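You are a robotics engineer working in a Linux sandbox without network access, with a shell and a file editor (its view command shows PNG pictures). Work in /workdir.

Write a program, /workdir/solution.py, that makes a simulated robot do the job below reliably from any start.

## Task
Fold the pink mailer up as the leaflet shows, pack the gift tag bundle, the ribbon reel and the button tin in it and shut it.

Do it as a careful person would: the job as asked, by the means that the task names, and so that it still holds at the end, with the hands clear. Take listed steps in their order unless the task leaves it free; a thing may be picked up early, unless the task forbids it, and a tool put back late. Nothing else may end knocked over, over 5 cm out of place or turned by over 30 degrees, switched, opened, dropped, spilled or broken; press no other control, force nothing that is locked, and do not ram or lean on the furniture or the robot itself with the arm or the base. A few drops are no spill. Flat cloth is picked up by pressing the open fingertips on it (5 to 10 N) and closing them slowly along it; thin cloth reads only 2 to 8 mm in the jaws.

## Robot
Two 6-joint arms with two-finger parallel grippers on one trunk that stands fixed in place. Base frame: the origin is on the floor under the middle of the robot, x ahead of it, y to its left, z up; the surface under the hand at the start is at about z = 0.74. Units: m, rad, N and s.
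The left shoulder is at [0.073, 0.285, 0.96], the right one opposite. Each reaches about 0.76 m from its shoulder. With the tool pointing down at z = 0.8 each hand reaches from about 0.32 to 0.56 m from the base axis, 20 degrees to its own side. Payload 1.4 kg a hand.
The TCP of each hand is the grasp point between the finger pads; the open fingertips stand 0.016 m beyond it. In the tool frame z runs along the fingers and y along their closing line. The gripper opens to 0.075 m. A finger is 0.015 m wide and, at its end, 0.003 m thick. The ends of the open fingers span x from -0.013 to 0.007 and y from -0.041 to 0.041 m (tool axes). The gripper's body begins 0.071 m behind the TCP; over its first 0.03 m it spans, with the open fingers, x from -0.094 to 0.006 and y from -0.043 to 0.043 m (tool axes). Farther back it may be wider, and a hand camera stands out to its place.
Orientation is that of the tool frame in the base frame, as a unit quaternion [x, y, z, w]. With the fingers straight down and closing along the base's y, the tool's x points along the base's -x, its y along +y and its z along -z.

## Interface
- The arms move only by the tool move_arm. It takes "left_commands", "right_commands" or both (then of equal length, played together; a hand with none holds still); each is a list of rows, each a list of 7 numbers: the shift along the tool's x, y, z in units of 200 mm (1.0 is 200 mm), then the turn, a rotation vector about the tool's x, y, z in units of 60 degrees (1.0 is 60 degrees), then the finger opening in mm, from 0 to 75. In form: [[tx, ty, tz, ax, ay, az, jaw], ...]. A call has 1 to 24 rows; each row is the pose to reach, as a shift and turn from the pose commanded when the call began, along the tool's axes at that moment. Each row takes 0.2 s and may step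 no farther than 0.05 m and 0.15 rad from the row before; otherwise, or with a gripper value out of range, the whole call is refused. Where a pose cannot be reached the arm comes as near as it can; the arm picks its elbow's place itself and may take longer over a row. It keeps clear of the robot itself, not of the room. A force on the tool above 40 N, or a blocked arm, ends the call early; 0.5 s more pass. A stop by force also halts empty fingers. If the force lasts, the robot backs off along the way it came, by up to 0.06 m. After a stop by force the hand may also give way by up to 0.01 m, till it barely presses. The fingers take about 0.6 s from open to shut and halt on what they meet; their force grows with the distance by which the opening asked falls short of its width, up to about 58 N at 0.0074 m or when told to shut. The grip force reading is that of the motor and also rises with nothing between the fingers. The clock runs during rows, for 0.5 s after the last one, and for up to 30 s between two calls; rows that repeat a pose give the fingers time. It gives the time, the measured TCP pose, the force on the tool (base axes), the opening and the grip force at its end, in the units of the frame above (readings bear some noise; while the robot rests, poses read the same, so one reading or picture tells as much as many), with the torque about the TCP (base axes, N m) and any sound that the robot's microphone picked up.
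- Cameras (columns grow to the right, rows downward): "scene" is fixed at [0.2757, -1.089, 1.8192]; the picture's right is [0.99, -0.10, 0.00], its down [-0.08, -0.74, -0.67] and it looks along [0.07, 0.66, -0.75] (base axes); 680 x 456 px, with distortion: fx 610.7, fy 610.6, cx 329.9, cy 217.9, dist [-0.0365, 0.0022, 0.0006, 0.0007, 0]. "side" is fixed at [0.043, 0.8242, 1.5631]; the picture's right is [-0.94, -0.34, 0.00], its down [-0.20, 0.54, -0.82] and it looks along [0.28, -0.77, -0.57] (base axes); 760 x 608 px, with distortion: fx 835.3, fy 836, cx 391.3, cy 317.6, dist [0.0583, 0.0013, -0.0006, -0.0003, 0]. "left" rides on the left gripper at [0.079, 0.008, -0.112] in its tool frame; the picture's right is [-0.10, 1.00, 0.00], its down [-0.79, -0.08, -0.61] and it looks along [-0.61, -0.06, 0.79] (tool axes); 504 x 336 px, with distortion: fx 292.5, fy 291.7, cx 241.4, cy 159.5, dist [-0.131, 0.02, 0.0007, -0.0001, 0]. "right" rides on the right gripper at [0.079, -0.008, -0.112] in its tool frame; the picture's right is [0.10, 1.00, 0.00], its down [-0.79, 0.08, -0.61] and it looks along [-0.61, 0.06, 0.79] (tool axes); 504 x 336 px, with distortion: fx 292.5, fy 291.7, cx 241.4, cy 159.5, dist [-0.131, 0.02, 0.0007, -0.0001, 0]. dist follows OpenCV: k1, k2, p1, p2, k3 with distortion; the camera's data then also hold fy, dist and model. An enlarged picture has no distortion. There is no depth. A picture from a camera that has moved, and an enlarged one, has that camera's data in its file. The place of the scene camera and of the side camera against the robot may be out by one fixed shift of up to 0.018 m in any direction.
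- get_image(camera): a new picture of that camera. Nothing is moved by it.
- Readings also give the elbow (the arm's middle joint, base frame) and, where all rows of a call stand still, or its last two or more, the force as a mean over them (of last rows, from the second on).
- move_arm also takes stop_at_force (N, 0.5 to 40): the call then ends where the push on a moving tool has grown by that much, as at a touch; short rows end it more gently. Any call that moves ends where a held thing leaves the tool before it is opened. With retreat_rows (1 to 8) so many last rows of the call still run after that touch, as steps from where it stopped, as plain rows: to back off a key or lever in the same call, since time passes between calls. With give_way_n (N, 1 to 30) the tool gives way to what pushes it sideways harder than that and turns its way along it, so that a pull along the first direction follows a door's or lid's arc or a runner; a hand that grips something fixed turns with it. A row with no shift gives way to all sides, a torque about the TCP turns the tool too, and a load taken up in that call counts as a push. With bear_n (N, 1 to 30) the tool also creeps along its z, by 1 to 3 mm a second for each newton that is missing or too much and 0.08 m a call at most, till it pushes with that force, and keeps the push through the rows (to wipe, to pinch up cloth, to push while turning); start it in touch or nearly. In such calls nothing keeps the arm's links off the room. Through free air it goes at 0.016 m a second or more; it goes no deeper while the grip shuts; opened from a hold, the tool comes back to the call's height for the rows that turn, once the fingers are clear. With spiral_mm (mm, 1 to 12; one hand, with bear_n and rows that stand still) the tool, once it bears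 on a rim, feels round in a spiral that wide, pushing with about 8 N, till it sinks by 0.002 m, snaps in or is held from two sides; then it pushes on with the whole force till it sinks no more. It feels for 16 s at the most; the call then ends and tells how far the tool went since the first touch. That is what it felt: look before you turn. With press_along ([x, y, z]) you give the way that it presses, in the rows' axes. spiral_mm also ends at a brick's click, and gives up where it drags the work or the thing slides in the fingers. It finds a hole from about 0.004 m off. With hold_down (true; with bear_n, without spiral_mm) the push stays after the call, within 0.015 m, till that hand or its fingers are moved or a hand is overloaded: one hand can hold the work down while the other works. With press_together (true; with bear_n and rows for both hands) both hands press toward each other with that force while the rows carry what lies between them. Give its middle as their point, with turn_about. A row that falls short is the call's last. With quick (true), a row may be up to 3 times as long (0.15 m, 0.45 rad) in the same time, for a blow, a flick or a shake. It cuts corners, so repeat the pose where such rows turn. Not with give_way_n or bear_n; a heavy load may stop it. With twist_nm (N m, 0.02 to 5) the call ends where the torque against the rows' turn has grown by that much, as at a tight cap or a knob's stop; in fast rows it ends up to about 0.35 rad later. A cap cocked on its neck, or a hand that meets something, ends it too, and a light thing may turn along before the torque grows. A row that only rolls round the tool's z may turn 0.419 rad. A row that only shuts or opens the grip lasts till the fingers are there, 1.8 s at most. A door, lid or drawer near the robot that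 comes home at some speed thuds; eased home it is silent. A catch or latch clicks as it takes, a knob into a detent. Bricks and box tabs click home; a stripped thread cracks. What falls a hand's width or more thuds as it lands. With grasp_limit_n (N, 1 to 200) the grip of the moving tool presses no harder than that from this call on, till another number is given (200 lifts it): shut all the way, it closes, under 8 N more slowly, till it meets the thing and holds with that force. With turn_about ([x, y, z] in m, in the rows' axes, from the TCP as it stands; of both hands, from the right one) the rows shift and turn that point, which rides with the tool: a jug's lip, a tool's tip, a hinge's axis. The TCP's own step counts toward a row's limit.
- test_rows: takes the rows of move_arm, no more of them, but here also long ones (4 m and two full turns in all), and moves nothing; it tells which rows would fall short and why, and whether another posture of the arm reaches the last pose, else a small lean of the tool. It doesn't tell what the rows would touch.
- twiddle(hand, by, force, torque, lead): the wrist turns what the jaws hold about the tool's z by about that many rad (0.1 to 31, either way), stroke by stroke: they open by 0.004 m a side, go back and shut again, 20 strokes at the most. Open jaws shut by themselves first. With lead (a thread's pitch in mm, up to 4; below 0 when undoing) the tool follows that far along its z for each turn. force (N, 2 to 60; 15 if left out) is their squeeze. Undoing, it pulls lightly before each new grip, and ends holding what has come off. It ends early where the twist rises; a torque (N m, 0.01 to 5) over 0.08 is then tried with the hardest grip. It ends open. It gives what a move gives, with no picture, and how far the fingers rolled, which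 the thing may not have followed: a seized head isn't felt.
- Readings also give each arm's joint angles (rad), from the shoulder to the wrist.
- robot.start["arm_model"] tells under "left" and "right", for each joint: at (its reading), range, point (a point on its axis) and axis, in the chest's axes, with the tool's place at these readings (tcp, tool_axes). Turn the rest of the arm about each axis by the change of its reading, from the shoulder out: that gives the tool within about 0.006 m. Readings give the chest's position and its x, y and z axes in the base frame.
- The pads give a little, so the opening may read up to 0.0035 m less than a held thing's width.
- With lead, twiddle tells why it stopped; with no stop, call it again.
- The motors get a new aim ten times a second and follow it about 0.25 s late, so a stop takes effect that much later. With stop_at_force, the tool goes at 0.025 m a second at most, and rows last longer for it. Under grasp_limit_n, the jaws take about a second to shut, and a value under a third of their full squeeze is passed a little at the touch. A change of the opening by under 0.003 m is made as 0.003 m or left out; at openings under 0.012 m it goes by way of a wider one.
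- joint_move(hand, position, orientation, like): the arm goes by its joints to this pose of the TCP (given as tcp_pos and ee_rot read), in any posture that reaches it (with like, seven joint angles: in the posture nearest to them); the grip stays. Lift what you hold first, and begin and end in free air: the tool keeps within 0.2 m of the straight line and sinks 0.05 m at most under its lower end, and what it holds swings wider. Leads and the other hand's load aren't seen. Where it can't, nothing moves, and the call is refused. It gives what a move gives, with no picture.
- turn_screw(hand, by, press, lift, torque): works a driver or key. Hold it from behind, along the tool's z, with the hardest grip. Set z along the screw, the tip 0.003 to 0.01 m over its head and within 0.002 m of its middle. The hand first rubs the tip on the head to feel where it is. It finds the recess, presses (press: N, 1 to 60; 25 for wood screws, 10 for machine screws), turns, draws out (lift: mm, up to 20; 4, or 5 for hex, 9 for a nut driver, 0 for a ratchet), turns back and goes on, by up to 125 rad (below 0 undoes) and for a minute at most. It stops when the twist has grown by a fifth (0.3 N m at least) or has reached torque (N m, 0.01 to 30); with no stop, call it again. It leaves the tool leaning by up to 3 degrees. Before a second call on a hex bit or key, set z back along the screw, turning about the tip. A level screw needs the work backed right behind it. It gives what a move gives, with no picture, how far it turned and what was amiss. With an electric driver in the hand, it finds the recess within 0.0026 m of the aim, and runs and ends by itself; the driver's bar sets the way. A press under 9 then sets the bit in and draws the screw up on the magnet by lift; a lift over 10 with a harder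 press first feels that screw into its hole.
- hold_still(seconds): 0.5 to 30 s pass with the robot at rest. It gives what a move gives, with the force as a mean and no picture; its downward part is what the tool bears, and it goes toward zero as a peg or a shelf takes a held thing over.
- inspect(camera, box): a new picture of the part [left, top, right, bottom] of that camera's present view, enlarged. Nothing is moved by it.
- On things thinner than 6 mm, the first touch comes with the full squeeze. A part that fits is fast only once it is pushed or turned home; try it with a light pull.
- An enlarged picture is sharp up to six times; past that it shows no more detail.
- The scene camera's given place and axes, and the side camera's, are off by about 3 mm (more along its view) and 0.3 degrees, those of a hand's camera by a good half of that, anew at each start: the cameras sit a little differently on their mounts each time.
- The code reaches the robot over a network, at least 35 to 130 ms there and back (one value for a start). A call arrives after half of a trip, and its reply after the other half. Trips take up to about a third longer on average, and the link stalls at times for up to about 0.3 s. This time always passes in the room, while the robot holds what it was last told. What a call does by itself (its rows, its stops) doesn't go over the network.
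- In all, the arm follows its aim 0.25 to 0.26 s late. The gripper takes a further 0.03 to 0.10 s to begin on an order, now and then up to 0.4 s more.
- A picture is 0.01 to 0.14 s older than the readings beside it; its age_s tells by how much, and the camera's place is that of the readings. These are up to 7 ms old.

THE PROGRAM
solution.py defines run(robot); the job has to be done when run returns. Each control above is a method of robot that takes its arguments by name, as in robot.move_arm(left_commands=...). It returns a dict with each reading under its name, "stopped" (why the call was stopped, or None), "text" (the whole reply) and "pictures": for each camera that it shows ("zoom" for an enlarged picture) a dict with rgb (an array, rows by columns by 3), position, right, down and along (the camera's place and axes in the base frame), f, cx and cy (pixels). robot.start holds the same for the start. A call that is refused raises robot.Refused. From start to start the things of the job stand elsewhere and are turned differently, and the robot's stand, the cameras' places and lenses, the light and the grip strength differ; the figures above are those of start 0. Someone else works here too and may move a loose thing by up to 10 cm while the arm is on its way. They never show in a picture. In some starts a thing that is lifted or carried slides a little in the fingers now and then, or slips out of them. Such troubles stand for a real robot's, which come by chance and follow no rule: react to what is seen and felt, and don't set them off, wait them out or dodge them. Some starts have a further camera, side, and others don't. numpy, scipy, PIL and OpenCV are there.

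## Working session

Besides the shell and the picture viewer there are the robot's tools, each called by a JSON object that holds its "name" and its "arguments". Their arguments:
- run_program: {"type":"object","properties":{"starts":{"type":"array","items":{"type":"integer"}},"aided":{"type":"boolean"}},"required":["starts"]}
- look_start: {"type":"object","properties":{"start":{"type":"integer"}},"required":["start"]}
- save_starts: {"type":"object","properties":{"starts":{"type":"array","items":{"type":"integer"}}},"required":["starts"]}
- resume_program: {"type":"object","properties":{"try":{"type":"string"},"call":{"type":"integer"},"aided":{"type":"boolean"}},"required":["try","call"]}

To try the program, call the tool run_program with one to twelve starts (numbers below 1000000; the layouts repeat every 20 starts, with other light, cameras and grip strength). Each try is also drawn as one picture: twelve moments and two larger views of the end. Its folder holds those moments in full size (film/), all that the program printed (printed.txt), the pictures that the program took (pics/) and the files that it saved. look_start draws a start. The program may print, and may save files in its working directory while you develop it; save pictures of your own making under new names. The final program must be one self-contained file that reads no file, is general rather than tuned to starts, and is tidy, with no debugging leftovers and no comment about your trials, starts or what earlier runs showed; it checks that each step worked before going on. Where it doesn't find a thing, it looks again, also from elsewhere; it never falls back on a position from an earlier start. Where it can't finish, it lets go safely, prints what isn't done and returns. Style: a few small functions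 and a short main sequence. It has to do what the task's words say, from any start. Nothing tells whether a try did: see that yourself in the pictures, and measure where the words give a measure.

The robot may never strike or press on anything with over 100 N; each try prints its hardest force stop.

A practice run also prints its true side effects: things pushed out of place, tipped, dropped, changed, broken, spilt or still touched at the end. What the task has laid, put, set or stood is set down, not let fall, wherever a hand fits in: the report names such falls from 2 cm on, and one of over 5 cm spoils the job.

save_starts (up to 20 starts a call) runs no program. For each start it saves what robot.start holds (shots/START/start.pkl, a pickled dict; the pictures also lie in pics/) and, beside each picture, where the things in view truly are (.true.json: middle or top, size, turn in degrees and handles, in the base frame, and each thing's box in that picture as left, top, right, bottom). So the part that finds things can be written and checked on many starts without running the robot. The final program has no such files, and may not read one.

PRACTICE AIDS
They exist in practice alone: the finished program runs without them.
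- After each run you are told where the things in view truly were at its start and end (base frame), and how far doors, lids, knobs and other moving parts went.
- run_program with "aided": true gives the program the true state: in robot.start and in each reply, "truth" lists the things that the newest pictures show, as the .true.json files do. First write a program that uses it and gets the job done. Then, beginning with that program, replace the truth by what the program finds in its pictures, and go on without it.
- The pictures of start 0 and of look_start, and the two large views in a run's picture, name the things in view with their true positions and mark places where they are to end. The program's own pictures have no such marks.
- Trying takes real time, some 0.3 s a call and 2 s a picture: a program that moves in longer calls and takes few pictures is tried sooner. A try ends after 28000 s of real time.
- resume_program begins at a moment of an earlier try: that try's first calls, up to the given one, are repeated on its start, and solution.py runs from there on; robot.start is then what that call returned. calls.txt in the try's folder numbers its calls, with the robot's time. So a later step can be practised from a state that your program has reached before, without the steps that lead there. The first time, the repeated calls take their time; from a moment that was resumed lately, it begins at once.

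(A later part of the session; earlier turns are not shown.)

```bash
cd /workdir/dev; cat main.py box.py; cat dbg.py x1.py mk.sh
```

```text
class Job(Lid):
    """Making room, packing, and the order of the steps."""

    # The tool's lean at the end of the arm's reach, and by how much the jaws may then have to turn a thing.
    STRETCHED = (45, 40)

    def find(self, *names):
        """Finds these things, if need be from several places, and notes any other loose one that shows."""
        self.step_aside(*self.rig.arms)
        missing = list(self.loose)
        for least, y in ((0.8, 0.45), (0.8, 0.18), (0.78, 0.3), (0.75, 0.55), (0.72, 0.3), (0.69, 0.3)):
            cams = self.eyes.around()
            found = {name: find_thing(cams, name, (self.foot / 2 + 0.08, 0, TABLE), (self.foot / 2 - 0.08, 0.7), least) for name in missing}
            self.loose.update({name: T for name, T in found.items() if T is not None})
            missing = [name for name in names if name in missing and found[name] is None]
            if not missing:
                return
            self.rig.move({a: easy(a, np.array([0.33, y * a.sign, 0.97])) for a in self.rig.arms}, free=True)
        raise Failed('the %s is not in sight' % missing[0])

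    def sight(self, arm, name, T, G, jaw):
        """Brings the hand to short of the pose G; gives the place of the thing at T as that hand sees it, or None if it has gone."""
        for _ in range(3):
            short = lifted(G @ pose([0, 0, -0.04]), 0.025)
            self.rig.move({arm: [lifted(short, 0.06), short]}, jaw={arm: jaw}, free=True)
            seen = find_thing([self.eyes.hand(arm)], name, T[:3, 3], (0.03, 0.03))
            if seen is None or gap(seen, T)[0] < 0.02:
                return seen
            G, T = pose((seen - T)[:3, 3]) @ G, seen
        return None

    def shove(self, arm, name, T, target):
        """Slides a thing over the table under the shut fingertips."""
        def over(p, z):
            return easy(arm, np.r_[p[:2], TABLE + TALL + z], -85 * arm.sign)
        rig = self.rig
        T = self.sight(arm, name, T, over(T[:3, 3], 0.01), 60)
        if T is not None:
            way = unit(np.r_[target - T[:2, 3], 0])
            p = T[:3, 3] - 0.004 * way
            rig.move({arm: over(p, 0.02)}, jaw={arm: 0}, wait=2)
            rig.settle([arm], 0.003, 2)
            rig.move({arm: over(p, 0)}, step=0.008)
            rig.move({arm: over(p, 0)}, push={arm: -6 * Z})
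            rig.move({arm: [over(s, 0) for s in np.linspace(p[:2], target, 6)[1:]]}, push={arm: 2 * way - 6 * Z}, step=0.02)
            rig.move({arm: [lifted(arm.tip(), z) for z in (0, 0.015, 0.1)]}, step=0.02)

    def fetch(self, arm, name, target):
        """Brings a far thing nearer between the fingers."""
        if self.pick(arm, name, *self.STRETCHED):
            G = pose([*target, TABLE + 0.004], rot(-Y, self.STRETCHED[0]) @ DOWN)
            if self.rig.move({arm: [lifted(arm.goal, 0.015), lifted(G, 0.015)]}, step=0.02, carry=True):
                self.rig.move({arm: G}, step=0.006)
            self.rig.jaws(arm, 70, grasp_limit_n=200)
            self.rig.move({arm: [lifted(arm.goal, z) for z in (0.03, 0.1)]})

    def put_aside(self, name, y=0.33):
        """Brings a thing to a free spot within easy reach, so far to its own side."""
        T = self.loose[name]
        arm = self.left if T[1, 3] > 0 else self.right
        others = [P[:2, 3] for n, P in self.loose.items() if n != name]
        far = np.linalg.norm((T[:3, 3] - arm.points[0])[:2]) > 0.56 and self.grasp(arm, name, T, *self.STRETCHED) is not None

        def room(spot):
            way = np.linspace(T[:2, 3], spot, 8)[2:]
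            return min([0.085] + [np.linalg.norm(way - p, axis=1).min() for p in others]) - 0.05 * np.linalg.norm(spot - T[:2, 3])
        first, last = (0.42, 0.48) if far else (0.37, 0.48) if name == TAGS else (0.3, 0.52)
        target = max((np.array([x, y * arm.sign]) for x in np.linspace(max(self.foot - 0.355, first), last, 9)), key=room)
        if far:
            self.fetch(arm, name, target)
        else:
            self.shove(arm, name, T, target)

    def make_room(self):
        """Slides the things that lie where the folding goes on to the sides."""
        def clear():
            self.find(*THINGS)
            inside[:] = [name for name, T in self.loose.items()
                         if abs(T[1, 3]) < np.interp(T[0, 3] - self.station, (-0.16, -0.12, 0.16, 0.2), (0.26, 0.3, 0.3, 0.25))]
            return not inside
        inside = []
        self.until(clear, lambda: self.put_aside(max(inside, key=lambda name: abs(self.loose[name][1, 3]))), 'there is no room to fold', tries=7)

    def lay_out(self):
        """Finds the blank, learns how arms and cameras truly stand, and lays the blank before the robot."""
        self.step_aside(*self.rig.arms)
        self.B = self.eyes.survey(find_mailer(self.eyes.around(), {}), [((-40, 110, 130), -20, 10, 0), ((0, 110, 80), -70, 20, 0), ((-30, 110, 90), 0, 0, 40)])
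        self.step_aside(*self.rig.arms, jaw=0)
        self.eyes.align(self.B)
        self.foot = find_leaflet(self.eyes.around())
        self.station = np.interp(self.foot, (0.55, 0.62, 0.72, 0.8), (0.4, 0.42, 0.42, 0.46))
        self.askew = np.interp(self.foot, (0.56, 0.6), (56, 48)) * (self.foot < 0.635)
        self.loose = dict.fromkeys(THINGS)
        self.make_room()
        self.lay(-3)
        self.B = self.eyes.survey(self.B, [((-30, 110, 80), 0, 0, 40), ((-40, 120, 70), 35, 0, 0), ((40, 110, 50), 0, 35, 0),
                                           ((-60, 100, 70), -90, 5, 15), ((-20, 150, 100), 0, 10, 0), ((0, 100, 40), -40, 40, 0)])
        self.stand_by(*self.rig.arms)
        self.eyes.align(self.B)

    def grasp(self, arm, name, T, lean, slack=0):
        """The best tool pose to take a thing by, or None if there is none."""
        options = []
        turns = [(heading(T) + end + d, abs(d)) for end in (0, 180) for d in np.arange(-slack, slack + 1, 10)]
        for yaw, skew in turns if name == TAGS else [(-arm.sign * yaw, 0) for yaw in range(-45, 136, 15)]:
            G = pose(T[:3, 3], rot(Z, yaw)) @ pose([0, 0, 0.004], rot(-Y, lean) @ DOWN)
            q, (off, askew) = arm.solve(lifted(G, 0.04), arm.rest)
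            ease = np.r_[q - arm.range[:, 0], arm.range[:, 1] - q, q[2] - 0.45, 0.5].min()
            fingers = app(G, [[0, y, 0] for y in (-0.04, 0.04)])
            room = min([np.linalg.norm(fingers - P[:3, 3], axis=1).min() for n, P in self.loose.items() if n != name] + [0.05])
            body = app(G, [[0.09, 0, -0.14], [-0.098, 0, -0.073], [-0.044, 0, -0.19], [0, 0.05, -0.03], [0, -0.05, -0.03]])
            clear = self.angles['front'] < 45 or (np.abs(app(inv(self.B), body)[:, :2]) > [0.09, 0.15]).any(1).all()
            if off < 0.001 and askew < 0.03 and ease > 0.17 and room > 0.036 and clear and body[:, 0].min() > 0.19:
                options.append((ease + 20 * room - 0.001 * abs(heading(G @ pose(R=DOWN))) - 0.008 * skew, G))
        return max(options, key=lambda o: o[0])[1] if options else None

    def pick(self, arm, name, *how):
        """Takes a thing off the table. True if the hand holds it."""
        rig, T, width = self.rig, self.loose[name], THINGS[name][0]
        T = self.sight(arm, name, T, self.grasp(arm, name, T, *how), 72)
        G = None if T is None else self.grasp(arm, name, T, *how)
        if G is not None:
            rig.move({arm: lifted(G, 0.03)})
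            rig.settle([arm], 0.002, 2)
            rig.move({arm: G}, step=0.008)
            rig.jaws(arm, width + 12)
            rig.jaws(arm, 0, 4, grasp_limit_n=18)
            if abs(arm.width - width + 1.5) < 4:
                return True
            rig.jaws(arm, 72, grasp_limit_n=200)
        rig.move({arm: [lifted(arm.goal, z) for z in (0.02, 0.08)]})
        return False

    def put_in(self, arm, name, side, yaw, lean):
        """Carries a thing round the open lid and sets it down in the tray's middle, or a finger's width from the side wall that it has touched."""
        def place(u, v, z, mirror=side * arm.sign):
            return self.at(arm, (u, v * mirror, z), yaw, lean * (yaw == 0), lean * (yaw != 0))

        def carry(path, step):
            if rig.move({arm: path}, step=step, carry=True) and arm.width > width - 8:
                rig.settle([arm], 0.002, 2)
                return True
        rig, width, v = self.rig, THINGS[name][0], 40
        way = [place(-30, 215, 80, 1), place(-22, 120, 82, 1)]
        if (carry([lifted(arm.goal, 0.015), lifted(arm.goal, 0.04), *way, place(-10, v, 80)], 0.025)
                and carry([place(-7, v, 45), place(-5, 45, 29), place(-4, 68, 27)], 0.006)):
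            v = 1000 * abs(app(inv(self.B), arm.tip()[:3, 3])[1]) - 14
            carry([place(-3, v + 6, 14), place(-2, v, 9), place(-2, v, 6.5)], 0.005)
        rig.jaws(arm, width + 6, grasp_limit_n=200)
        if app(inv(self.B), arm.goal[:3, 3])[2] < 0.06:
            rig.move({arm: [lifted(arm.goal, 0.018), place(-7, v, 45), place(-12, v, 80), *way[::-1]]}, step=0.015)
        self.B = self.B @ pose(0.008 * side * Y)

    def in_tray(self):
        """Looks into the tray from above. True if more lies in it than before."""
        arm, before = self.left if heading(self.B) > 0 else self.right, self.filled
        over = [self.at(arm, (-26, v, 115), 90, 12, 6) for v in (190, 60)]
        self.rig.move({arm: over}, jaw={arm: 75}, free=True)
        self.filled = covered(self.eyes.hand(arm), self.B)
        self.rig.move({arm: over[0]}, free=True)
        return self.filled > before + 700

    def stow(self, name, side):
        """Packs a thing, or first brings it to where it can be taken. The mailer is turned so that the wrist stays clear of the open lid."""
        yaw, lean = (0, 33) if name == TAGS else (90, 23)
        self.find(name)
        T = self.loose[name]
        arm = self.left if T[1, 3] > 0 else self.right
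        sign = -arm.sign if name == TAGS else arm.sign
        if heading(self.B) * sign < 28:
            self.hold(self.left if sign > 0 else self.right, turn=40 * sign)
            self.let_go()
            self.look()
        if self.grasp(arm, name, T, lean) is None:
            self.put_aside(name, 0.26 if abs(T[1, 3]) > 0.3 else 0.33)
        elif self.pick(arm, name, lean):
            self.taken = True
            self.put_in(arm, name, side, yaw, lean)
            self.stand_by(*self.rig.arms, off=240)
            self.look()

    def pack(self):
        self.hold(self.right, turn=-40)
        self.let_go()
        self.look()
        self.filled = 0
        for name, side in zip(THINGS, (0, 1, -1)):
            self.taken = False
            self.until(lambda: self.taken and self.in_tray(), lambda: self.stow(name, side), 'the %s does not get into the mailer' % name, tries=7)
            del self.loose[name]
        self.stand_by(*self.rig.arms)

    def steps(self):
        return [('lay the blank out', self.lay_out), ('fold the front and back walls', self.fold_walls), ('fold the ears', self.fold_ears),
                ('fold the side walls', self.fold_sides), ('pack the things', self.pack), ('fold the wings', self.fold_wings), ('shut the lid', self.shut)]

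    def withdraw(self):
        """Opens both hands and lifts them clear."""
        for arm in self.rig.arms:
            try:
                self.back_off(arm)
            except (Failed, self.rig.robot.Refused):
                pass


def run(robot):
    job = Job(robot)
    steps = job.steps()
    try:
        while steps:
            steps[0][1]()
            del steps[0]
    except (Failed, robot.Refused) as trouble:
        job.withdraw()
        print('Stopped: %s. Not done: %s.' % (trouble, ', '.join(name for name, _ in steps)))


def mirrored(half):
    return half + [(u, -v) for u, v in half[::-1]]


CARD = 0.003
PANELS = {
    'base': (None, (51.3, 0), (-1, 0), mirrored([(-51.3, 93.2), (51.3, 93.2)])),
    'front': ('base', (-51.3, 0), (-1, 0), mirrored([(-94.2, 0), (-95.6, 5.3), (-99.4, 9.1), (-104.7, 10.5), (-104.7, 91), (-51.3, 91)])[:-1]),
    'back': ('base', (51.3, 0), (1, 0), mirrored([(51.3, 91), (104.7, 91)])),
    'lid': ('back', (104.7, 0), (1, 0), mirrored([(104.7, 83), (205, 83)])),
    'flap': ('lid', (204, 0), (1, 0), mirrored([(204, 78), (230, 78), (241, 75), (249, 67), (252, 56)]))}
for tag, s in (('L', 1), ('R', -1)):
    ear = [(102.2, 90), (100.5, 112.7), (86, 138), (57.3, 138), (54.3, 134.3), (54.3, 90)]
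    for name, parent, hinge, outline in (
            ('front ear', 'front', 90, [(-u, v) for u, v in ear]),
            ('back ear', 'back', 90, ear),
            ('outer', 'base', 93.2, [(-53.2, 93.2), (-53.2, 146.3), (53.2, 146.3), (53.2, 93.2)]),
            ('top', 'outer' + tag, 146.3, [(-49, 146.3), (-49, 153.3), (49, 153.3), (49, 146.3)]),
            ('inner', 'top' + tag, 153.3, [(-49, 153.3), (-46, 204.7), (46, 204.7), (49, 153.3)]),
            ('wing', 'lid', 82, [(108.7, 82), (111, 94.3), (119, 105), (133.8, 116.5), (150, 125.8), (183.5, 125.8), (198, 82)])):
        PANELS[name + tag] = (parent, (0, s * hinge), (0, s), [(u, s * v) for u, v in outline])


def frames(angles):
    """Where each panel lies in the mailer's frame for these hinge angles (degrees); the base's own is its tilt off the table."""
    F = {}
    for name, (parent, hinge, out, _) in PANELS.items():
        F[name] = F.get(parent, np.eye(4)) @ about(np.r_[hinge, 1.5] / 1000, rot(np.cross([*out, 0], Z), angles.get(name, 0)))
    return F


# ---------------- dev harness ----------------
import pickle, os, sys, glob, json, time, traceback
np.set_printoptions(suppress=True, linewidth=170, precision=2)
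TRUTH={};CLOCK=[0,0]
def log(*a):
    with open('log.txt','a') as f: print('%4d'%CLOCK[1],*a,file=f)
def bp(B): return '(%.1f %.1f %.1f)'%(B[0,3]*1e3,B[1,3]*1e3,heading(B))
def truth_box():
    m=TRUTH.get('pink mailer')
    return pose([*m['centre'][:2],0.74],rot(Z,m['yaw']+90))@pose([-.0513*(1-np.cos(np.radians(m['tilt']))),0,0]) if m else None
def short(n): return ''.join(w[0].upper() if w in('left','right') else w[:2] for w in n.split()[2:] if w not in('wall',))
KEY={'fr':'front','ba':'back','li':'lid','tufl':'flap'}
for t in'LR': KEY.update({t+'frea':'front ear'+t,t+'baea':'back ear'+t,t+'ou':'outer'+t,t+'to':'top'+t,t+'in':'inner'+t,t+'liwi':'wing'+t})
def true_angles():
    o={KEY.get(short(n),n):t['now'] for n,t in TRUTH.items() if 'now' in t and 'mailer' in n}
    if 'pink mailer' in TRUTH: o['base']=TRUTH['pink mailer']['tilt']
    return o
def abbr(h): return h.replace('front ear','fe').replace('back ear','be').replace('outer','o').replace('inner','i').replace('wing','w').replace('top','t')
def caller(n=2):
    names=[f.name for f in traceback.extract_stack()[:-n] if f.name not in('<lambda>','until','g','w','move','play','_traced','run','<module>','stroke','<listcomp>','<dictcomp>')]
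    return '/'.join(names[-2:])
class Count:
    def __init__(s,robot): s.r=robot;s.start=robot.start;s.Refused=robot.Refused
    def __getattr__(s,k):
        f=getattr(s.r,k)
        def g(**kw):
            try: r=f(**kw)
            except s.Refused as e: log('REFUSED',k,e);raise
            CLOCK[1]+=1;CLOCK[0]=r.get('clock',CLOCK[0])
            if k in('get_image','inspect'): TRUTH.update({t['name']:t for t in r.get('truth',[])})
            else:
                s.last=r
                if r.get('stopped'): log('STOP',caller(),r['stopped'][:200 if 'limit' in r['stopped'] else 60])
                for key,v in r.items():
                    if not re.match('stops so|left_|right_|clock|chest|text|truth|stopped|pictures|(left|right) joints',key): log('HEARD',caller(),key,str(v)[:80])
            return r
        return g
OWN=('Arm','Rig','Eyes','Job')
class _P(pickle.Pickler):
    def persistent_id(s,o):
        if isinstance(o,Count): return 'robot'
        if isinstance(o,type) and o.__name__ in OWN: return o.__name__
    def reducer_override(s,o):
        if type(o).__name__ in OWN: return object.__new__,(type(o),),o.__dict__
        return NotImplemented
def state(r): return [r.get('clock',0)/1000]+[x for s in SIDES for x in (*r[s+'_joint angles'],*r[s+'_tcp_pos'])]
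STEP=[0]
def keep(job,label=''):
    c=job.rig.robot
    if not hasattr(c.__dict__.get('last'),'get'): return
    name='ck%d_%d'%(STEP[0],CLOCK[1])
    with open(name+'.pkl','wb') as f: _P(f).dump((job,STEP[0],CLOCK[1]))
    json.dump(state({**c.last,'clock':CLOCK[0]}),open(name+'.json','w'));log('CK',name,label,'t=%.0f'%CLOCK[0])
def take(c):
    me=np.array(state(c.start))
    d,f=min((np.abs(np.array(json.load(open(f)))-me).sum(),f) for f in sorted(glob.glob('/workdir/runs/*/ck*.json'))[::-1])
    class U(pickle.Unpickler):
        def persistent_load(s,k): return c if k=='robot' else globals()[k]
    job,STEP[0],CLOCK[1]=U(open(f[:-4]+'pkl','rb')).load();log('RESUMED',f,'%.4f'%d);job.rig.clicks=0
    return job
def hook(cls,name,after):
    f=getattr(cls,name)
    def w(*a,**k):
        r=f(*a,**k);after(r,*a,**k);return r
    setattr(cls,name,w)
def slim(c): return {**{k:v for k,v in c.items() if k not in('red','hint','rgb')},'jpg':cv2.imencode('.jpg',c['rgb'],[cv2.IMWRITE_JPEG_QUALITY,97,cv2.IMWRITE_JPEG_SAMPLING_FACTOR,0x111111])[1]}
CAMS=[]
def _close(f):
    def w(self,*a):
        TRUTH.clear();CAMS[:]=f(self,*a);return list(CAMS)
    return w
Eyes.close=_close(Eyes.close)
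def measured(r,self,B0,angles,before,loose):
    B,ang=r;Bt,at=truth_box(),true_angles();s='look %s %s'%(caller(),bp(B))
    d=inv(B0)@B
    if gap(B0,B)[0]>.004 or abs(heading(d))>1.5: s+=' moved'+bp(d)
    if Bt is not None:
        if not hasattr(self,'gauge'): self.gauge=B@inv(Bt)
        s+=' err'+bp(inv(self.gauge@Bt)@B)
    for h in ang:
        if loose.get(h,0)>2.5 or abs(ang[h]-at.get(h,ang[h]))>6: s+=' %s=%.0f/%s'%(abbr(h),ang[h],'%.0f'%at[h] if h in at else '?')
    log(s)
    with open('look%04d.pkl'%CLOCK[1],'wb') as f: pickle.dump(dict(cams=[slim(c) for c in CAMS],prior=(B0,dict(angles),dict(before),loose),fit=r,Bt=Bt,at=at,gauge=getattr(self,'gauge',None),who=caller(),things={n:TRUTH.get(n) for n in THINGS}),f)
hook(Eyes,'measure',measured)
def aligned(r,self,B):
    Bt=truth_box()
    if Bt is not None: self.gauge=B@inv(Bt)
    log('align',bp(B),'true',Bt is not None and bp(Bt),{k:(app(T,self.fixed[k]['position'])-self.fixed[k]['position']).__mul__(1000).round().tolist() for k,T in self.shift.items()})
hook(Eyes,'align',aligned)
MIS=[]
hook(Eyes,'calibrate',lambda r,self:MIS.__setitem__(slice(None),r))
hook(Eyes,'survey',lambda r,self,*a:log('survey',len(self.places),np.round(MIS,1),[(np.degrees(a.offset).round(1).tolist(),(a.seat*1000).round().tolist()) for a in self.rig.arms]))
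_find=find_thing
SCORE=[];_match=match_thing
def match_thing(*a):
    r=_match(*a);SCORE.append(r[0]);return r
def find_thing(cams,name,*a,**k):
    SCORE.clear()
    T=_find(cams,name,*a,**k);t=TRUTH.get(name)
    if len(cams)==1: pickle.dump(dict(cams=[slim(c) for c in cams],name=name,a=a,k=k,t=t),open('thing%04d.pkl'%CLOCK[1],'wb'))
    log('thing',caller(1).split('/')[0],name.split()[1],'%.2f'%max(SCORE[1::2]),T is not None and bp(T),t and '(%.1f %.1f %.0f) z%.0f'%(t['centre'][0]*1e3,t['centre'][1]*1e3,t.get('yaw',0),t['centre'][2]*1e3-740))
    return T
def where(job,a,label=''):
    B=job.B;f=lambda v:'(%.0f %.0f %.0f)'%tuple(v);log(label,a.tag,f(app(inv(B),a.tip()[:3,3])*1000),'e'+f(B[:3,:3].T@(a.tip()-a.goal)[:3,3]*1000),'F'+f(B[:3,:3].T@a.force),'w%.1f'%a.width)
hook(Bench,'pinch',lambda r,self,arm,*a:where(self,arm,'pinched '+caller()))
def _pre(cls,name):
    f=getattr(cls,name)
    def w(self,*a,**k):
        keep(self,name);return f(self,*a,**k)
    setattr(cls,name,w)
for cls,name in((Walls,'fold_back'),(Tray,'fold_side'),(Lid,'fold_wing'),(Lid,'lower_lid')): _pre(cls,name)
UNTIL=[99];TRACE=set();JOB=[]
def _traced(r,self,commands,*a,**k):
    names={f.name:f.lineno for f in traceback.extract_stack()}
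    for n in TRACE&set(names):
        for arm in commands:
            if arm is not JOB[0].holder and not {'stand_by','step_aside','lay'}&set(names): where(JOB[0],arm,'~%s:%d'%(n,names[n]))
    for n in set(SNAP)&set(names) if not {'stand_by','settle'}&set(names) else []: snap(JOB[0],n,[h+a.tag*(h in('wing','outer','top','inner')) for a in list(commands)[:1] for h in SNAP[n]])
SNAP={}
hook(Rig,'play',_traced)
def run(robot):
    c=Count(robot);t0=time.time()
    job=take(c) if robot.start.get('clock',0)>1 else Job(c)
    steps=job.steps();end='done';JOB.append(job)
    try:
        while STEP[0]<min(len(steps),UNTIL[0]):
            keep(job,steps[STEP[0]][0]);steps[STEP[0]][1]();STEP[0]+=1
        keep(job,'end')
    except (Failed,robot.Refused) as e:
        end='FAILED %s @ %s'%(e,'/'.join(f.name for f in traceback.extract_tb(e.__traceback__)[1:] if f.name not in('<lambda>','until','w')))
    except Exception: end='CRASH '+traceback.format_exc()[-500:]
    TRUTH.clear()
    for k in job.eyes.fixed: c.get_image(camera=k)
    log(end,'t=%.0f real=%.0f'%(CLOCK[0],time.time()-t0),' '.join('%s=%.0f'%(abbr(h),v) for h,v in true_angles().items()))
    print(end[:200])
def snap(job,label,hinges=(),cam=None):
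    TRUTH.clear()
    if isinstance(cam,Arm): job.eyes.hand(cam)
    else: job.eyes.zooms(job.B,job.angles)
    at,Bt=true_angles(),truth_box()
    log('snap',label,' '.join('%s=%.0f'%(abbr(h),at.get(h,np.nan)) for h in hinges),Bt is not None and bp(inv(job.B)@job.eyes.gauge@Bt))
_cov=covered
def covered(cam,B):
    r=_cov(cam,B);log('covered',r,*['%s(%.0f %.0f %.0f)'%(n.split()[1],*app(inv(truth_box()),TRUTH[n]['centre'])*1000) for n in THINGS if n in TRUTH and truth_box() is not None]);pickle.dump(dict(cam=slim(cam),B=B),open('cover%04d.pkl'%CLOCK[1],'wb'));return r
TRACE|={'put_in','fold_side','lower_lid','press_lid','raise_base','flip_front','fetch'}
SNAP.update(lower_lid=('lid','flap'))
_shut=Lid.shut
def shut(self):
    try: _shut(self)
    finally:
        self.rig.robot.hold_still(seconds=5);snap(self,'end',('lid','flap','wingL','wingR','base'))
Lid.shut=shut
#!/bin/bash
# dev build: mk.sh [extra.py ...]; final build: mk.sh final
cd /workdir/dev
if [ "$1" = final ]; then cat core.py box.py vis.py items.py cal.py job.py main.py > /workdir/solution.py
else cat core.py box.py vis.py items.py cal.py job.py main.py dbg.py "$@" > /workdir/solution.py; fi
```

```bash
cd /workdir/dev; sed -n 295,313p job.py; cat cal.py; ls ../runs | tail -30
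```

```text
        self.rig.move({arm: path}, step=0.02)
        self.angles.update({'base': 0, 'front': 90, 'back': 32, 'front earL': -26, 'front earR': -26})
        self.bend(arm, lambda a: self.on_front(arm, front=a), 90, 156, (51, -40, 0))
        self.slide(arm, pose([min(self.station - 0.015, self.foot - 0.18), -0.02, TABLE], rot(Z, 17)))
        self.holder, self.held = arm, inv(self.B) @ arm.goal
        self.stand_by(self.left)
        self.look(back=10, front=4, **{'front earL': 5, 'front earR': 5})

    def fold_back(self):
        """Folds the back wall well past upright by its left ear."""
        def pose_at(back, ear=None):
            ear = np.interp(back, (35, 90, 130, 158), (22, 3, -12, -36)) if ear is None else ear
            return self.grip(arm, 'back earL', (80, 112), -126, 1, **{'back': back, 'back earL': ear})

        def grip():
            T, mid = pose_at(self.angles['back']), pose_at(self.angles['back'], 5)
            return T, pose(mid[:3, 3], T[:3, :3]), unit(-mid[:3, 2] + 0.15 * Z), 28
        arm = self.left
        self.pinch(arm, grip, {'back': 15, 'back earL': 15})


def easy(arm, p, yaw=0, lean=0):
    """The fingertip at p, leaning away from the shoulder by lean degrees, or more where the reach asks for it."""
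    out = np.r_[(p - arm.points[0])[:2], 0]
    lean = np.clip((np.linalg.norm(out) + 0.5 * (p[2] - TABLE) - 0.44) / 0.0042, lean, 55)
    return pose(p, rot(np.cross(out, Z), lean) @ rot(Z, yaw) @ DOWN)


class Eyes:
    """The cameras, and what their pictures of the flat blank tell about the arms' true joint angles."""

    FAR = (0.025, 0.016, 0.01, 0.006, 0.004, 0.002, 0.002)

    def __init__(self, rig):
        self.rig = rig
        self.fixed = {k: prepared(c, np.eye(4), None) for k, c in rig.robot.start['pictures'].items() if k not in SIDES}
        self.shift = {k: np.eye(4) for k in self.fixed}
        self.doubt = (0.012, 0.006)
        self.views, self.places = [], []

    def hand(self, arm, doubt=(0.002, 0.008)):
        cam = self.rig.robot.get_image(camera=arm.side)['pictures'][arm.side]
        return prepared(cam, arm.true(arm.q) @ arm.mount @ inv(arm.read), doubt)

    def zooms(self, B, angles):
        """Enlarged pictures of the mailer from the fixed cameras."""
        P = np.concatenate([app(B @ T, RIMS[name][0]) for name, T in frames(angles).items()])
        cams = {}
        for name, cam in self.fixed.items():
            u = project(carried(cam, self.shift[name]), P)
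            box = np.array([u.min(0) - 20, u.max(0) + 20]).clip(0, cam['red'].shape[::-1])
            if np.ptp(box, axis=0).min() > 50:
                cam = self.rig.robot.inspect(camera=name, box=[int(x) for x in box.ravel()])['pictures']['zoom']
                cams[name] = prepared(cam, self.shift[name], self.doubt)
        return cams

    def around(self):
        whole = [prepared(self.rig.robot.get_image(camera=k)['pictures'][k], T, self.doubt) for k, T in self.shift.items()]
        return whole + [self.hand(a) for a in self.rig.arms]

    def close(self, B, angles):
        return [*self.zooms(B, angles).values()] + [self.hand(a) for a in self.rig.arms]

    def measure(self, B, angles, before, loose):
        """The mailer's place and folds. The search starts from what is expected, then from folds partway
        back to those before, then from wherever the mailer has got to."""
        def attempt(B, s):
            guess = {h: a + s * (before[h] - a) * (h in unsure) for h, a in angles.items()}
            if all(gap(B, P)[0] > 0.003 or max(abs(guess[h] - g[h]) for h in g) > 5 for P, g in tried):
                tried.append((B, guess))
                place, now, _, _, share = fit_mailer(cams, B, guess, loose, reaches=self.FAR[1:])
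                counts = np.array([tally(share, h) for h in ('base', *unsure)])
                surprise = sum(abs(now[h] - angles[h]) / loose[h] for h in unsure)
                fits.append((np.dot(counts[0], [1.4, -0.4]) - 10 * surprise, min((counts[:, 0] + 5) / (counts[:, 1] + 5)), place, now))
        cams, tried, fits, unsure = self.close(B, angles), [], [], [h for h in loose if loose[h] > 5]
        for moved in (False, True):
            for s in (0, 0.25, 0.5, 0.75, 1, -0.25):
                attempt(B, s)
            _, share, place, now = max(fits, key=lambda f: f[0])
            if share > 0.45 or moved:
                return place, now
            B = find_mailer(self.around(), now, B)
            cams, tried, fits = self.close(B, now), [], []
            attempt(place, 0)

    def against_blank(self, cam, B, keep_turn=False):
        """The correction of a camera that makes its picture show the flat blank at B, and how sure it is; or None."""
        found = find_mailer([cam], {}, B)
        for guess in (B, pose(found[:3, 3], B[:3, :3]) if keep_turn else found):
            _, _, (shift,), info, share = fit_mailer([cam], guess, {}, {}, (1e-6, 1e-6), self.FAR)
            good, every = tally(share)
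            if good > 50 and good > 0.55 * every:
                turn = np.kron(np.eye(2), guess[:3, :3])
                return B @ inv(guess) @ shift, turn.T @ np.linalg.inv(info)[3:, 3:] @ turn
        return None

    def sight(self, arm):
        """Notes where the hand's camera truly is against the flat blank."""
        cam, B = self.hand(arm, (0.015, 0.06)), self.places[-1]
        seen = self.against_blank(cam, B)
        if seen:
            shift, doubt = inv(B) @ seen[0], seen[1] + np.diag(np.repeat([0.0007, 0.003], 3) ** 2)
            self.views.append((arm, arm.q, len(self.places) - 1, shift @ arm.true(arm.q) @ arm.mount,
                               app(shift, cam['position']), np.linalg.inv(np.linalg.cholesky(doubt))))

    def calibrate(self):
        """Finds the joints' offsets, the cameras' seats and the blank's places that best explain all sights; gives each sight's misfit."""
        arms, start = self.rig.arms, list(self.places)
        sigma = np.r_[np.tile(np.r_[0.01, 0.012, 0.012, 0.05, 0.04, 0.03, 0.012, 0.012, 0.008, [0.0016] * 3, [0.003] * 3], 2),
                      np.tile([0.03, 0.03, 0.1], len(start))]

        def misfit(x):
            x = x * sigma
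            for arm, part in zip(arms, x[:30].reshape(2, 15)):
                arm.offset, arm.seat, arm.mount = part[:6], part[6:9], nudge(part[9:], np.array([0.079, 0, -0.112]))
            self.places = [nudge(np.r_[d[:2], 0, 0, 0, d[2]], B[:3, 3]) @ B for d, B in zip(x[30:].reshape(-1, 3), start)]
            out = [x / sigma]
            for arm, q, k, T, pivot, weight in self.views:
                D = inv(self.places[k]) @ arm.true(q) @ arm.mount @ inv(T)
                out.append(weight @ np.r_[app(D, pivot) - pivot, logm(D)])
            return np.concatenate(out)
        rest = misfit(least_squares(misfit, np.zeros(len(sigma)), loss='soft_l1', f_scale=2).x)
        for arm in arms:
            arm.goal = arm.tip()
        return np.sqrt((rest[len(sigma):].reshape(-1, 6) ** 2).mean(1))

    def survey(self, B, views):
        """Looks at the flat blank from several sides with both hands, sets all cameras right by it and gives its place."""
        self.places.append(B)
        for p, yaw, lean, inward in views:
            centre = np.r_[max(B[0, 3], 0.36), B[1:3, 3]]
            poses = {a: easy(a, centre + np.multiply(p, [1, a.sign, 1]) / 1000, yaw * a.sign, lean) for a in self.rig.arms}
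            self.rig.move({a: about(T[:3, 3], rot(X, -inward * a.sign)) @ T for a, T in poses.items()}, free=True)
            old = len(self.views)
            for a in self.rig.arms:
                self.sight(a)
            if self.calibrate()[old:].max(initial=0) > 5:
                self.places.append(self.places[-1])
                self.views[old:] = [(*v[:2], len(self.places) - 1, *v[3:]) for v in self.views[old:]]
                if self.calibrate()[old:].max() > 5:
                    del self.views[old:], self.places[-1]
                    self.calibrate()
            B = self.places[-1]
        return B

    def align(self, B):
        """Sets the fixed cameras right by the flat blank at B."""
        self.doubt = (0.012, 0.006)
        for name, cam in self.zooms(B, {}).items():
            seen = self.against_blank(cam, B, keep_turn=True)
            if seen:
                self.shift[name] = seen[0] @ self.shift[name]
        self.doubt = (0.001, 0.001)
075_start70
075_start71
075_start72
075_start74
075_start78
075_start79
076_start64
077_start9
078_start80
078_start82
078_start83
078_start85
078_start87
078_start89
078_start93
078_start94
078_start98
078_start99
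079_start100
079_start102
079_start103
079_start105
079_start107
079_start109
079_start112
079_start113
079_start114
079_start117
079_start118
079_start119
```

```bash
cd /workdir/runs; for s in 100 103 113; do echo == $s; grep -n "fold_side\|lock_tab\|seat_tab\|STOP\|HEARD\|FAILED" 079_start$s/log.txt | awk -F: '{ $1=""; print }' | cut -c1-150 | sed -n '1,60p' | grep -v "raise_base\|flip_front" | head -48; done
```

```text
== 100
  246 CK ck3_246 fold_side t=361
  247 ~fold_side 1195 R (82 -98 74) e(-3 2 -4) F(11 -1 -3) w0.0
  248 ~fold_side 1195 R (52 -100 88) e(5 0 2) F(9 -2 -3) w0.0
  249 ~fold_side 1195 R (44 -186 83) e(2 -1 -2) F(9 -4 -3) w0.0
  255 ~fold_side 1197 R (-30 -232 23) e(-2 -0 -2) F(1 -1 3) w0.0
  256 ~fold_side 1197 R (-27 -194 5) e(1 -4 -3) F(5 -4 -4) w0.0
  257 ~fold_side 1197 R (-20 -191 12) e(-5 -4 -2) F(-6 1 1) w0.0
  259 ~fold_side 1198 R (-13 -75 23) e(-4 3 -3) F(-5 -3 4) w45.1
  260 ~fold_side 1204 R (-9 -88 9) e(-2 2 -2) F(2 5 -4) w10.1
  261 ~fold_side 1204 R (-9 -91 9) e(-2 -1 -2) F(-2 2 0) w9.0
  262 ~fold_side 1204 R (-12 -90 8) e(-5 -0 -1) F(-5 -5 3) w9.2
  263 ~fold_side 1204 R (-12 -91 6) e(-5 -1 -3) F(-3 -2 12) w9.2
  264 ~fold_side 1204 R (-10 -90 8) e(-3 -0 -1) F(-5 -4 0) w9.2
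  265 ~fold_side 1204 R (-4 -87 11) e(3 3 2) F(-5 -3 0) w24.4
  266 ~fold_side 1204 R (-7 -90 9) e(-0 -0 -2) F(4 4 0) w10.6
  267 ~fold_side 1204 R (-7 -91 8) e(-0 -1 -2) F(5 5 -0) w9.0
  268 ~fold_side 1204 R (-10 -90 8) e(-3 -0 -1) F(-4 -4 0) w9.2
  269 ~fold_side 1204 R (-11 -92 7) e(-4 -2 -2) F(-3 -1 10) w9.2
  270 ~fold_side 1204 R (-8 -91 8) e(-1 -1 -1) F(-5 -4 0) w9.2
  271 ~fold_side 1204 R (-7 -89 10) e(-0 1 1) F(-4 -1 -1) w24.2
  272 ~fold_side 1204 R (-7 -90 9) e(-1 -0 -1) F(5 5 -0) w10.6
  273 ~fold_side 1204 R (-7 -91 9) e(-0 -1 -2) F(4 4 0) w9.0
  274 ~fold_side 1204 R (-10 -91 8) e(-3 -1 -1) F(-4 -5 2) w9.2
  275 ~fold_side 1204 R (-11 -91 7) e(-4 -1 -2) F(-3 -2 11) w9.2
  276 ~fold_side 1204 R (-9 -90 9) e(-2 -1 -0) F(-1 0 0) w9.2
  277 ~fold_side 1204 R (-8 -89 9) e(-1 1 0) F(-1 -0 1) w24.2
  278 ~fold_side 1205 R (-6 -88 97) e(1 1 3) F(-1 0 -5) w24.2
  283 look fold_side/look (417.9 -0.6 -0.6) err(-0.2 1.5 0.7) back=83/83 oR=52/? tR=42/38 iR=65/69
  283 CK ck3_283 fold_side t=421
  284 ~fold_side 1195 R (79 -98 75) e(-3 2 -5) F(10 -2 -3) w0.0
  285 ~fold_side 1195 R (51 -100 88) e(4 0 2) F(10 -2 -2) w0.0
  286 ~fold_side 1195 R (43 -186 83) e(0 -1 -2) F(8 -3 -3) w0.0
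  292 ~fold_side 1200 R (-16 -184 104) e(-2 1 -1) F(6 -0 0) w35.2
  294 STOP fold_side/roll stopped in row 5 (right hand)  the held thing left the tool;
  295 ~fold_side 1201 R (-3 -70 40) e(6 7 14) F(-2 -5 11) w44.6
  295 ~fold_side 1201 R (-3 -70 40) e(6 7 14) F(-2 -5 11) w44.6
  296 ~fold_side 1204 R (4 -71 45) e(11 19 34) F(-4 -2 16) w34.3
  297 ~fold_side 1204 R (4 -71 44) e(11 19 33) F(-9 -6 24) w31.3
  298 ~fold_side 1204 R (4 -71 43) e(11 19 32) F(-10 -6 24) w29.2
  299 ~fold_side 1204 R (-8 -86 10) e(-2 4 -1) F(4 8 -3) w10.8
  300 ~fold_side 1204 R (-7 -89 10) e(-1 1 -1) F(4 8 -3) w8.7
  301 ~fold_side 1204 R (-10 -88 8) e(-3 2 -1) F(-5 -5 4) w9.2
  302 ~fold_side 1204 R (-11 -90 7) e(-4 -0 -2) F(2 3 12) w9.2
  303 ~fold_side 1204 R (-8 -89 9) e(-1 1 0) F(-1 2 0) w9.2
  304 ~fold_side 1204 R (-6 -88 9) e(1 2 0) F(-0 1 1) w24.2
  305 ~fold_side 1204 R (-10 -88 9) e(-3 2 -1) F(5 8 -3) w9.4
  306 ~fold_side 1204 R (-9 -89 9) e(-2 1 -1) F(1 6 1) w8.7
  307 ~fold_side 1204 R (-11 -88 8) e(-4 1 -1) F(-5 -5 3) w9.2
== 103
  221 CK ck3_221 fold_side t=345
  222 ~fold_side 1195 R (85 -100 75) e(-2 -0 -2) F(11 -2 -3) w0.0
  223 ~fold_side 1195 R (51 -102 86) e(4 -2 0) F(8 -1 -2) w0.0
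  224 ~fold_side 1195 R (44 -185 84) e(1 -0 -1) F(8 -3 -3) w0.0
  230 ~fold_side 1197 R (-29 -233 22) e(-1 -1 -3) F(-0 -2 3) w0.0
  231 ~fold_side 1197 R (-27 -194 6) e(1 -4 -2) F(5 -3 -4) w0.0
  232 ~fold_side 1197 R (-17 -192 13) e(-2 -5 -1) F(-6 0 2) w0.0
  234 ~fold_side 1198 R (-12 -72 26) e(-3 6 -0) F(-4 -3 3) w46.6
  235 STOP lock_tab/roll stopped in row 6 (right hand)  the held thing left the tool;
  236 ~fold_side 1204 R (-7 -87 11) e(-0 3 0) F(4 6 -1) w10.4
  236 ~fold_side 1204 R (-7 -87 11) e(-0 3 0) F(4 6 -1) w10.4
  237 ~fold_side 1204 R (-7 -89 10) e(0 0 -0) F(1 4 0) w9.0
  238 ~fold_side 1204 R (-9 -89 10) e(-2 1 1) F(-6 -4 3) w9.2
  239 ~fold_side 1204 R (-10 -91 6) e(-3 -1 -3) F(1 1 10) w9.4
  240 ~fold_side 1204 R (-9 -91 9) e(-2 -1 -0) F(-3 -3 1) w9.4
  241 ~fold_side 1204 R (-5 -89 10) e(2 1 1) F(1 1 1) w24.2
  242 ~fold_side 1204 R (-8 -89 9) e(-1 1 -1) F(4 4 -4) w10.1
  243 ~fold_side 1204 R (-8 -90 9) e(-1 -0 -2) F(3 3 0) w9.1
  244 ~fold_side 1204 R (-9 -89 8) e(-2 0 -1) F(-5 -4 1) w9.4
  245 ~fold_side 1204 R (-10 -91 6) e(-3 -2 -3) F(-1 1 10) w9.4
  246 ~fold_side 1204 R (-8 -90 9) e(-1 0 -0) F(0 -0 -1) w9.4
  247 ~fold_side 1204 R (-4 -89 10) e(3 1 1) F(-0 -0 1) w24.2
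  248 ~fold_side 1204 R (-8 -90 9) e(-1 -0 -2) F(4 5 -0) w10.2
  249 ~fold_side 1204 R (-8 -90 9) e(-1 -0 -2) F(2 4 -1) w9.1
  250 ~fold_side 1204 R (-10 -90 8) e(-3 0 -1) F(-5 -4 2) w9.4
  251 ~fold_side 1204 R (-10 -91 6) e(-3 -1 -3) F(0 0 11) w9.4
  252 ~fold_side 1204 R (-8 -90 8) e(-1 -0 -1) F(2 1 0) w9.4
  253 ~fold_side 1204 R (-5 -90 9) e(2 -1 0) F(0 -0 -0) w24.2
  254 ~fold_side 1205 R (-4 -89 95) e(3 0 1) F(-0 -1 -4) w24.2
  267 look fold_side/look (420.5 1.2 0.0) err(0.4 0.4 -0.0) back=84/84 feL=102/93 oR=85/90 tR=47/79 iR=47/100
  267 CK ck3_267 fold_side t=407
  268 ~fold_side 1200 R (-14 -184 108) e(-0 1 3) F(4 -1 1) w35.3
  270 ~fold_side 1201 R (-21 -87 15) e(-12 -9 -11) F(-5 -4 3) w45.4
  271 ~fold_side 1204 R (-10 -89 9) e(-3 1 -2) F(4 5 -0) w10.4
  272 ~fold_side 1204 R (-9 -89 9) e(-3 1 -2) F(1 4 0) w9.2
  273 ~fold_side 1204 R (-11 -89 8) e(-4 1 -1) F(-5 -4 2) w9.4
  274 ~fold_side 1204 R (-12 -90 6) e(-5 -1 -3) F(-2 0 10) w9.4
  275 ~fold_side 1204 R (-9 -90 8) e(-2 0 -1) F(-1 -2 1) w9.4
  276 ~fold_side 1204 R (-5 -90 10) e(2 -0 1) F(-1 -0 -0) w24.2
  277 ~fold_side 1204 R (-8 -89 9) e(-2 1 -2) F(5 5 0) w10.6
  278 ~fold_side 1204 R (-8 -90 9) e(-1 -1 -2) F(2 5 0) w9.1
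  279 ~fold_side 1204 R (-11 -89 8) e(-4 0 -1) F(-6 -4 1) w9.4
  280 ~fold_side 1204 R (-11 -91 6) e(-4 -2 -3) F(-5 -2 13) w9.4
  281 ~fold_side 1204 R (-10 -89 8) e(-3 0 -1) F(-2 -2 -1) w9.4
  282 ~fold_side 1204 R (-5 -92 9) e(2 -2 0) F(-2 -1 -0) w24.2
  283 ~fold_side 1204 R (-9 -89 9) e(-2 0 -2) F(4 5 -3) w10.1
  284 ~fold_side 1204 R (-9 -90 9) e(-2 0 -2) F(3 5 0) w9.1
  285 ~fold_side 1204 R (-11 -89 8) e(-4 0 -1) F(-5 -5 2) w9.4
== 113
  226 CK ck3_226 fold_side t=338
  227 ~fold_side 1195 R (83 -99 72) e(-4 1 -6) F(11 -1 -3) w0.0
  228 ~fold_side 1195 R (50 -101 86) e(3 -1 1) F(9 -2 -3) w0.0
  229 ~fold_side 1195 R (43 -184 85) e(0 1 -0) F(8 -2 -3) w0.0
  235 ~fold_side 1197 R (-28 -233 24) e(0 -1 -1) F(-0 -2 2) w0.0
  236 ~fold_side 1197 R (-26 -193 5) e(2 -3 -3) F(6 -4 -4) w0.0
  237 ~fold_side 1197 R (-22 -190 11) e(-7 -3 -3) F(-4 -2 -0) w0.0
  239 ~fold_side 1198 R (-12 -71 26) e(-3 6 -0) F(-4 -3 3) w46.1
  240 ~fold_side 1204 R (-10 -85 8) e(-4 5 -2) F(4 6 -4) w10.0
  241 ~fold_side 1204 R (-8 -88 9) e(-1 1 -1) F(3 5 -1) w9.0
  242 ~fold_side 1204 R (-12 -87 9) e(-5 2 -0) F(-6 -4 1) w9.2
  243 ~fold_side 1204 R (-13 -89 6) e(-6 1 -3) F(-1 -1 10) w9.2
  244 ~fold_side 1204 R (-10 -89 7) e(-3 1 -2) F(-2 0 0) w9.2
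  245 ~fold_side 1204 R (-9 -88 8) e(-2 2 -1) F(-2 -1 -2) w24.3
  246 ~fold_side 1204 R (-10 -88 8) e(-3 2 -2) F(5 6 -0) w10.3
  247 ~fold_side 1204 R (-10 -89 8) e(-4 1 -3) F(1 3 -1) w9.1
  248 ~fold_side 1204 R (-12 -89 8) e(-5 1 -1) F(-5 -5 2) w9.2
  249 ~fold_side 1204 R (-14 -91 5) e(-7 -1 -4) F(-5 -4 14) w9.2
  250 ~fold_side 1204 R (-11 -90 7) e(-4 -1 -2) F(3 4 -6) w9.2
  251 ~fold_side 1204 R (-6 -87 11) e(1 3 2) F(2 2 -3) w24.3
  252 ~fold_side 1204 R (-9 -90 9) e(-2 0 -1) F(6 7 -4) w9.4
  253 ~fold_side 1204 R (-10 -90 9) e(-3 -0 -2) F(-3 1 0) w9.0
  254 ~fold_side 1204 R (-12 -90 9) e(-5 0 -0) F(-5 -5 2) w9.1
  255 ~fold_side 1204 R (-11 -92 5) e(-4 -2 -4) F(-5 -1 13) w9.2
  256 ~fold_side 1204 R (-10 -91 7) e(-3 -1 -2) F(-1 -1 -4) w9.2
  257 ~fold_side 1204 R (-8 -90 9) e(-1 0 -0) F(-1 -1 -3) w24.3
  258 ~fold_side 1205 R (-6 -88 95) e(1 2 1) F(0 -1 -3) w24.2
  263 look fold_side/look (416.7 -0.2 -0.3) err(0.2 -0.1 -0.6) back=82/82 oR=51/? tR=48/38 iR=59/68
  263 CK ck3_263 fold_side t=396
  264 ~fold_side 1195 R (79 -98 76) e(-3 2 -3) F(11 -1 -3) w0.0
  265 ~fold_side 1195 R (53 -101 85) e(6 -1 -0) F(9 -3 -1) w0.0
  266 ~fold_side 1195 R (44 -184 85) e(2 1 -0) F(7 -1 -2) w0.0
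  272 ~fold_side 1200 R (-15 -185 107) e(-1 0 2) F(5 1 0) w34.8
  274 ~fold_side 1201 R (-5 -73 36) e(4 4 10) F(-8 -8 11) w46.8
  275 ~fold_side 1204 R (5 -71 35) e(12 18 25) F(-2 4 9) w42.1
  276 ~fold_side 1204 R (5 -72 34) e(12 18 23) F(-9 0 14) w40.7
  277 ~fold_side 1204 R (5 -72 33) e(12 17 23) F(-8 1 14) w40.6
  278 ~fold_side 1204 R (-1 -74 16) e(6 16 5) F(4 8 -5) w45.2
  279 ~fold_side 1204 R (-2 -75 15) e(5 15 5) F(2 7 0) w45.2
  280 ~fold_side 1204 R (-2 -75 15) e(5 15 5) F(2 7 1) w45.2
  281 ~fold_side 1204 R (-8 -81 7) e(-1 9 -4) F(4 13 -6) w39.3
  282 ~fold_side 1204 R (-9 -81 7) e(-2 8 -4) F(3 10 -7) w39.3
  283 ~fold_side 1204 R (-8 -81 7) e(-2 8 -4) F(1 10 -8) w39.3
  284 ~fold_side 1205 R (-23 -114 57) e(-16 -24 -39) F(5 5 -21) w39.5
  289 look fold_side/look (412.2 -2.3 -1.0) err(0.7 -1.2 -0.3) back=86/86 oR=48/? tR=38/7 iR=52/81
  289 CK ck3_289 fold_side t=436
  290 ~fold_side 1200 R (-17 -185 101) e(-3 0 -4) F(7 -0 -1) w35.5
  292 ~fold_side 1201 R (-7 -71 34) e(2 6 9) F(-6 -6 8) w45.9
```

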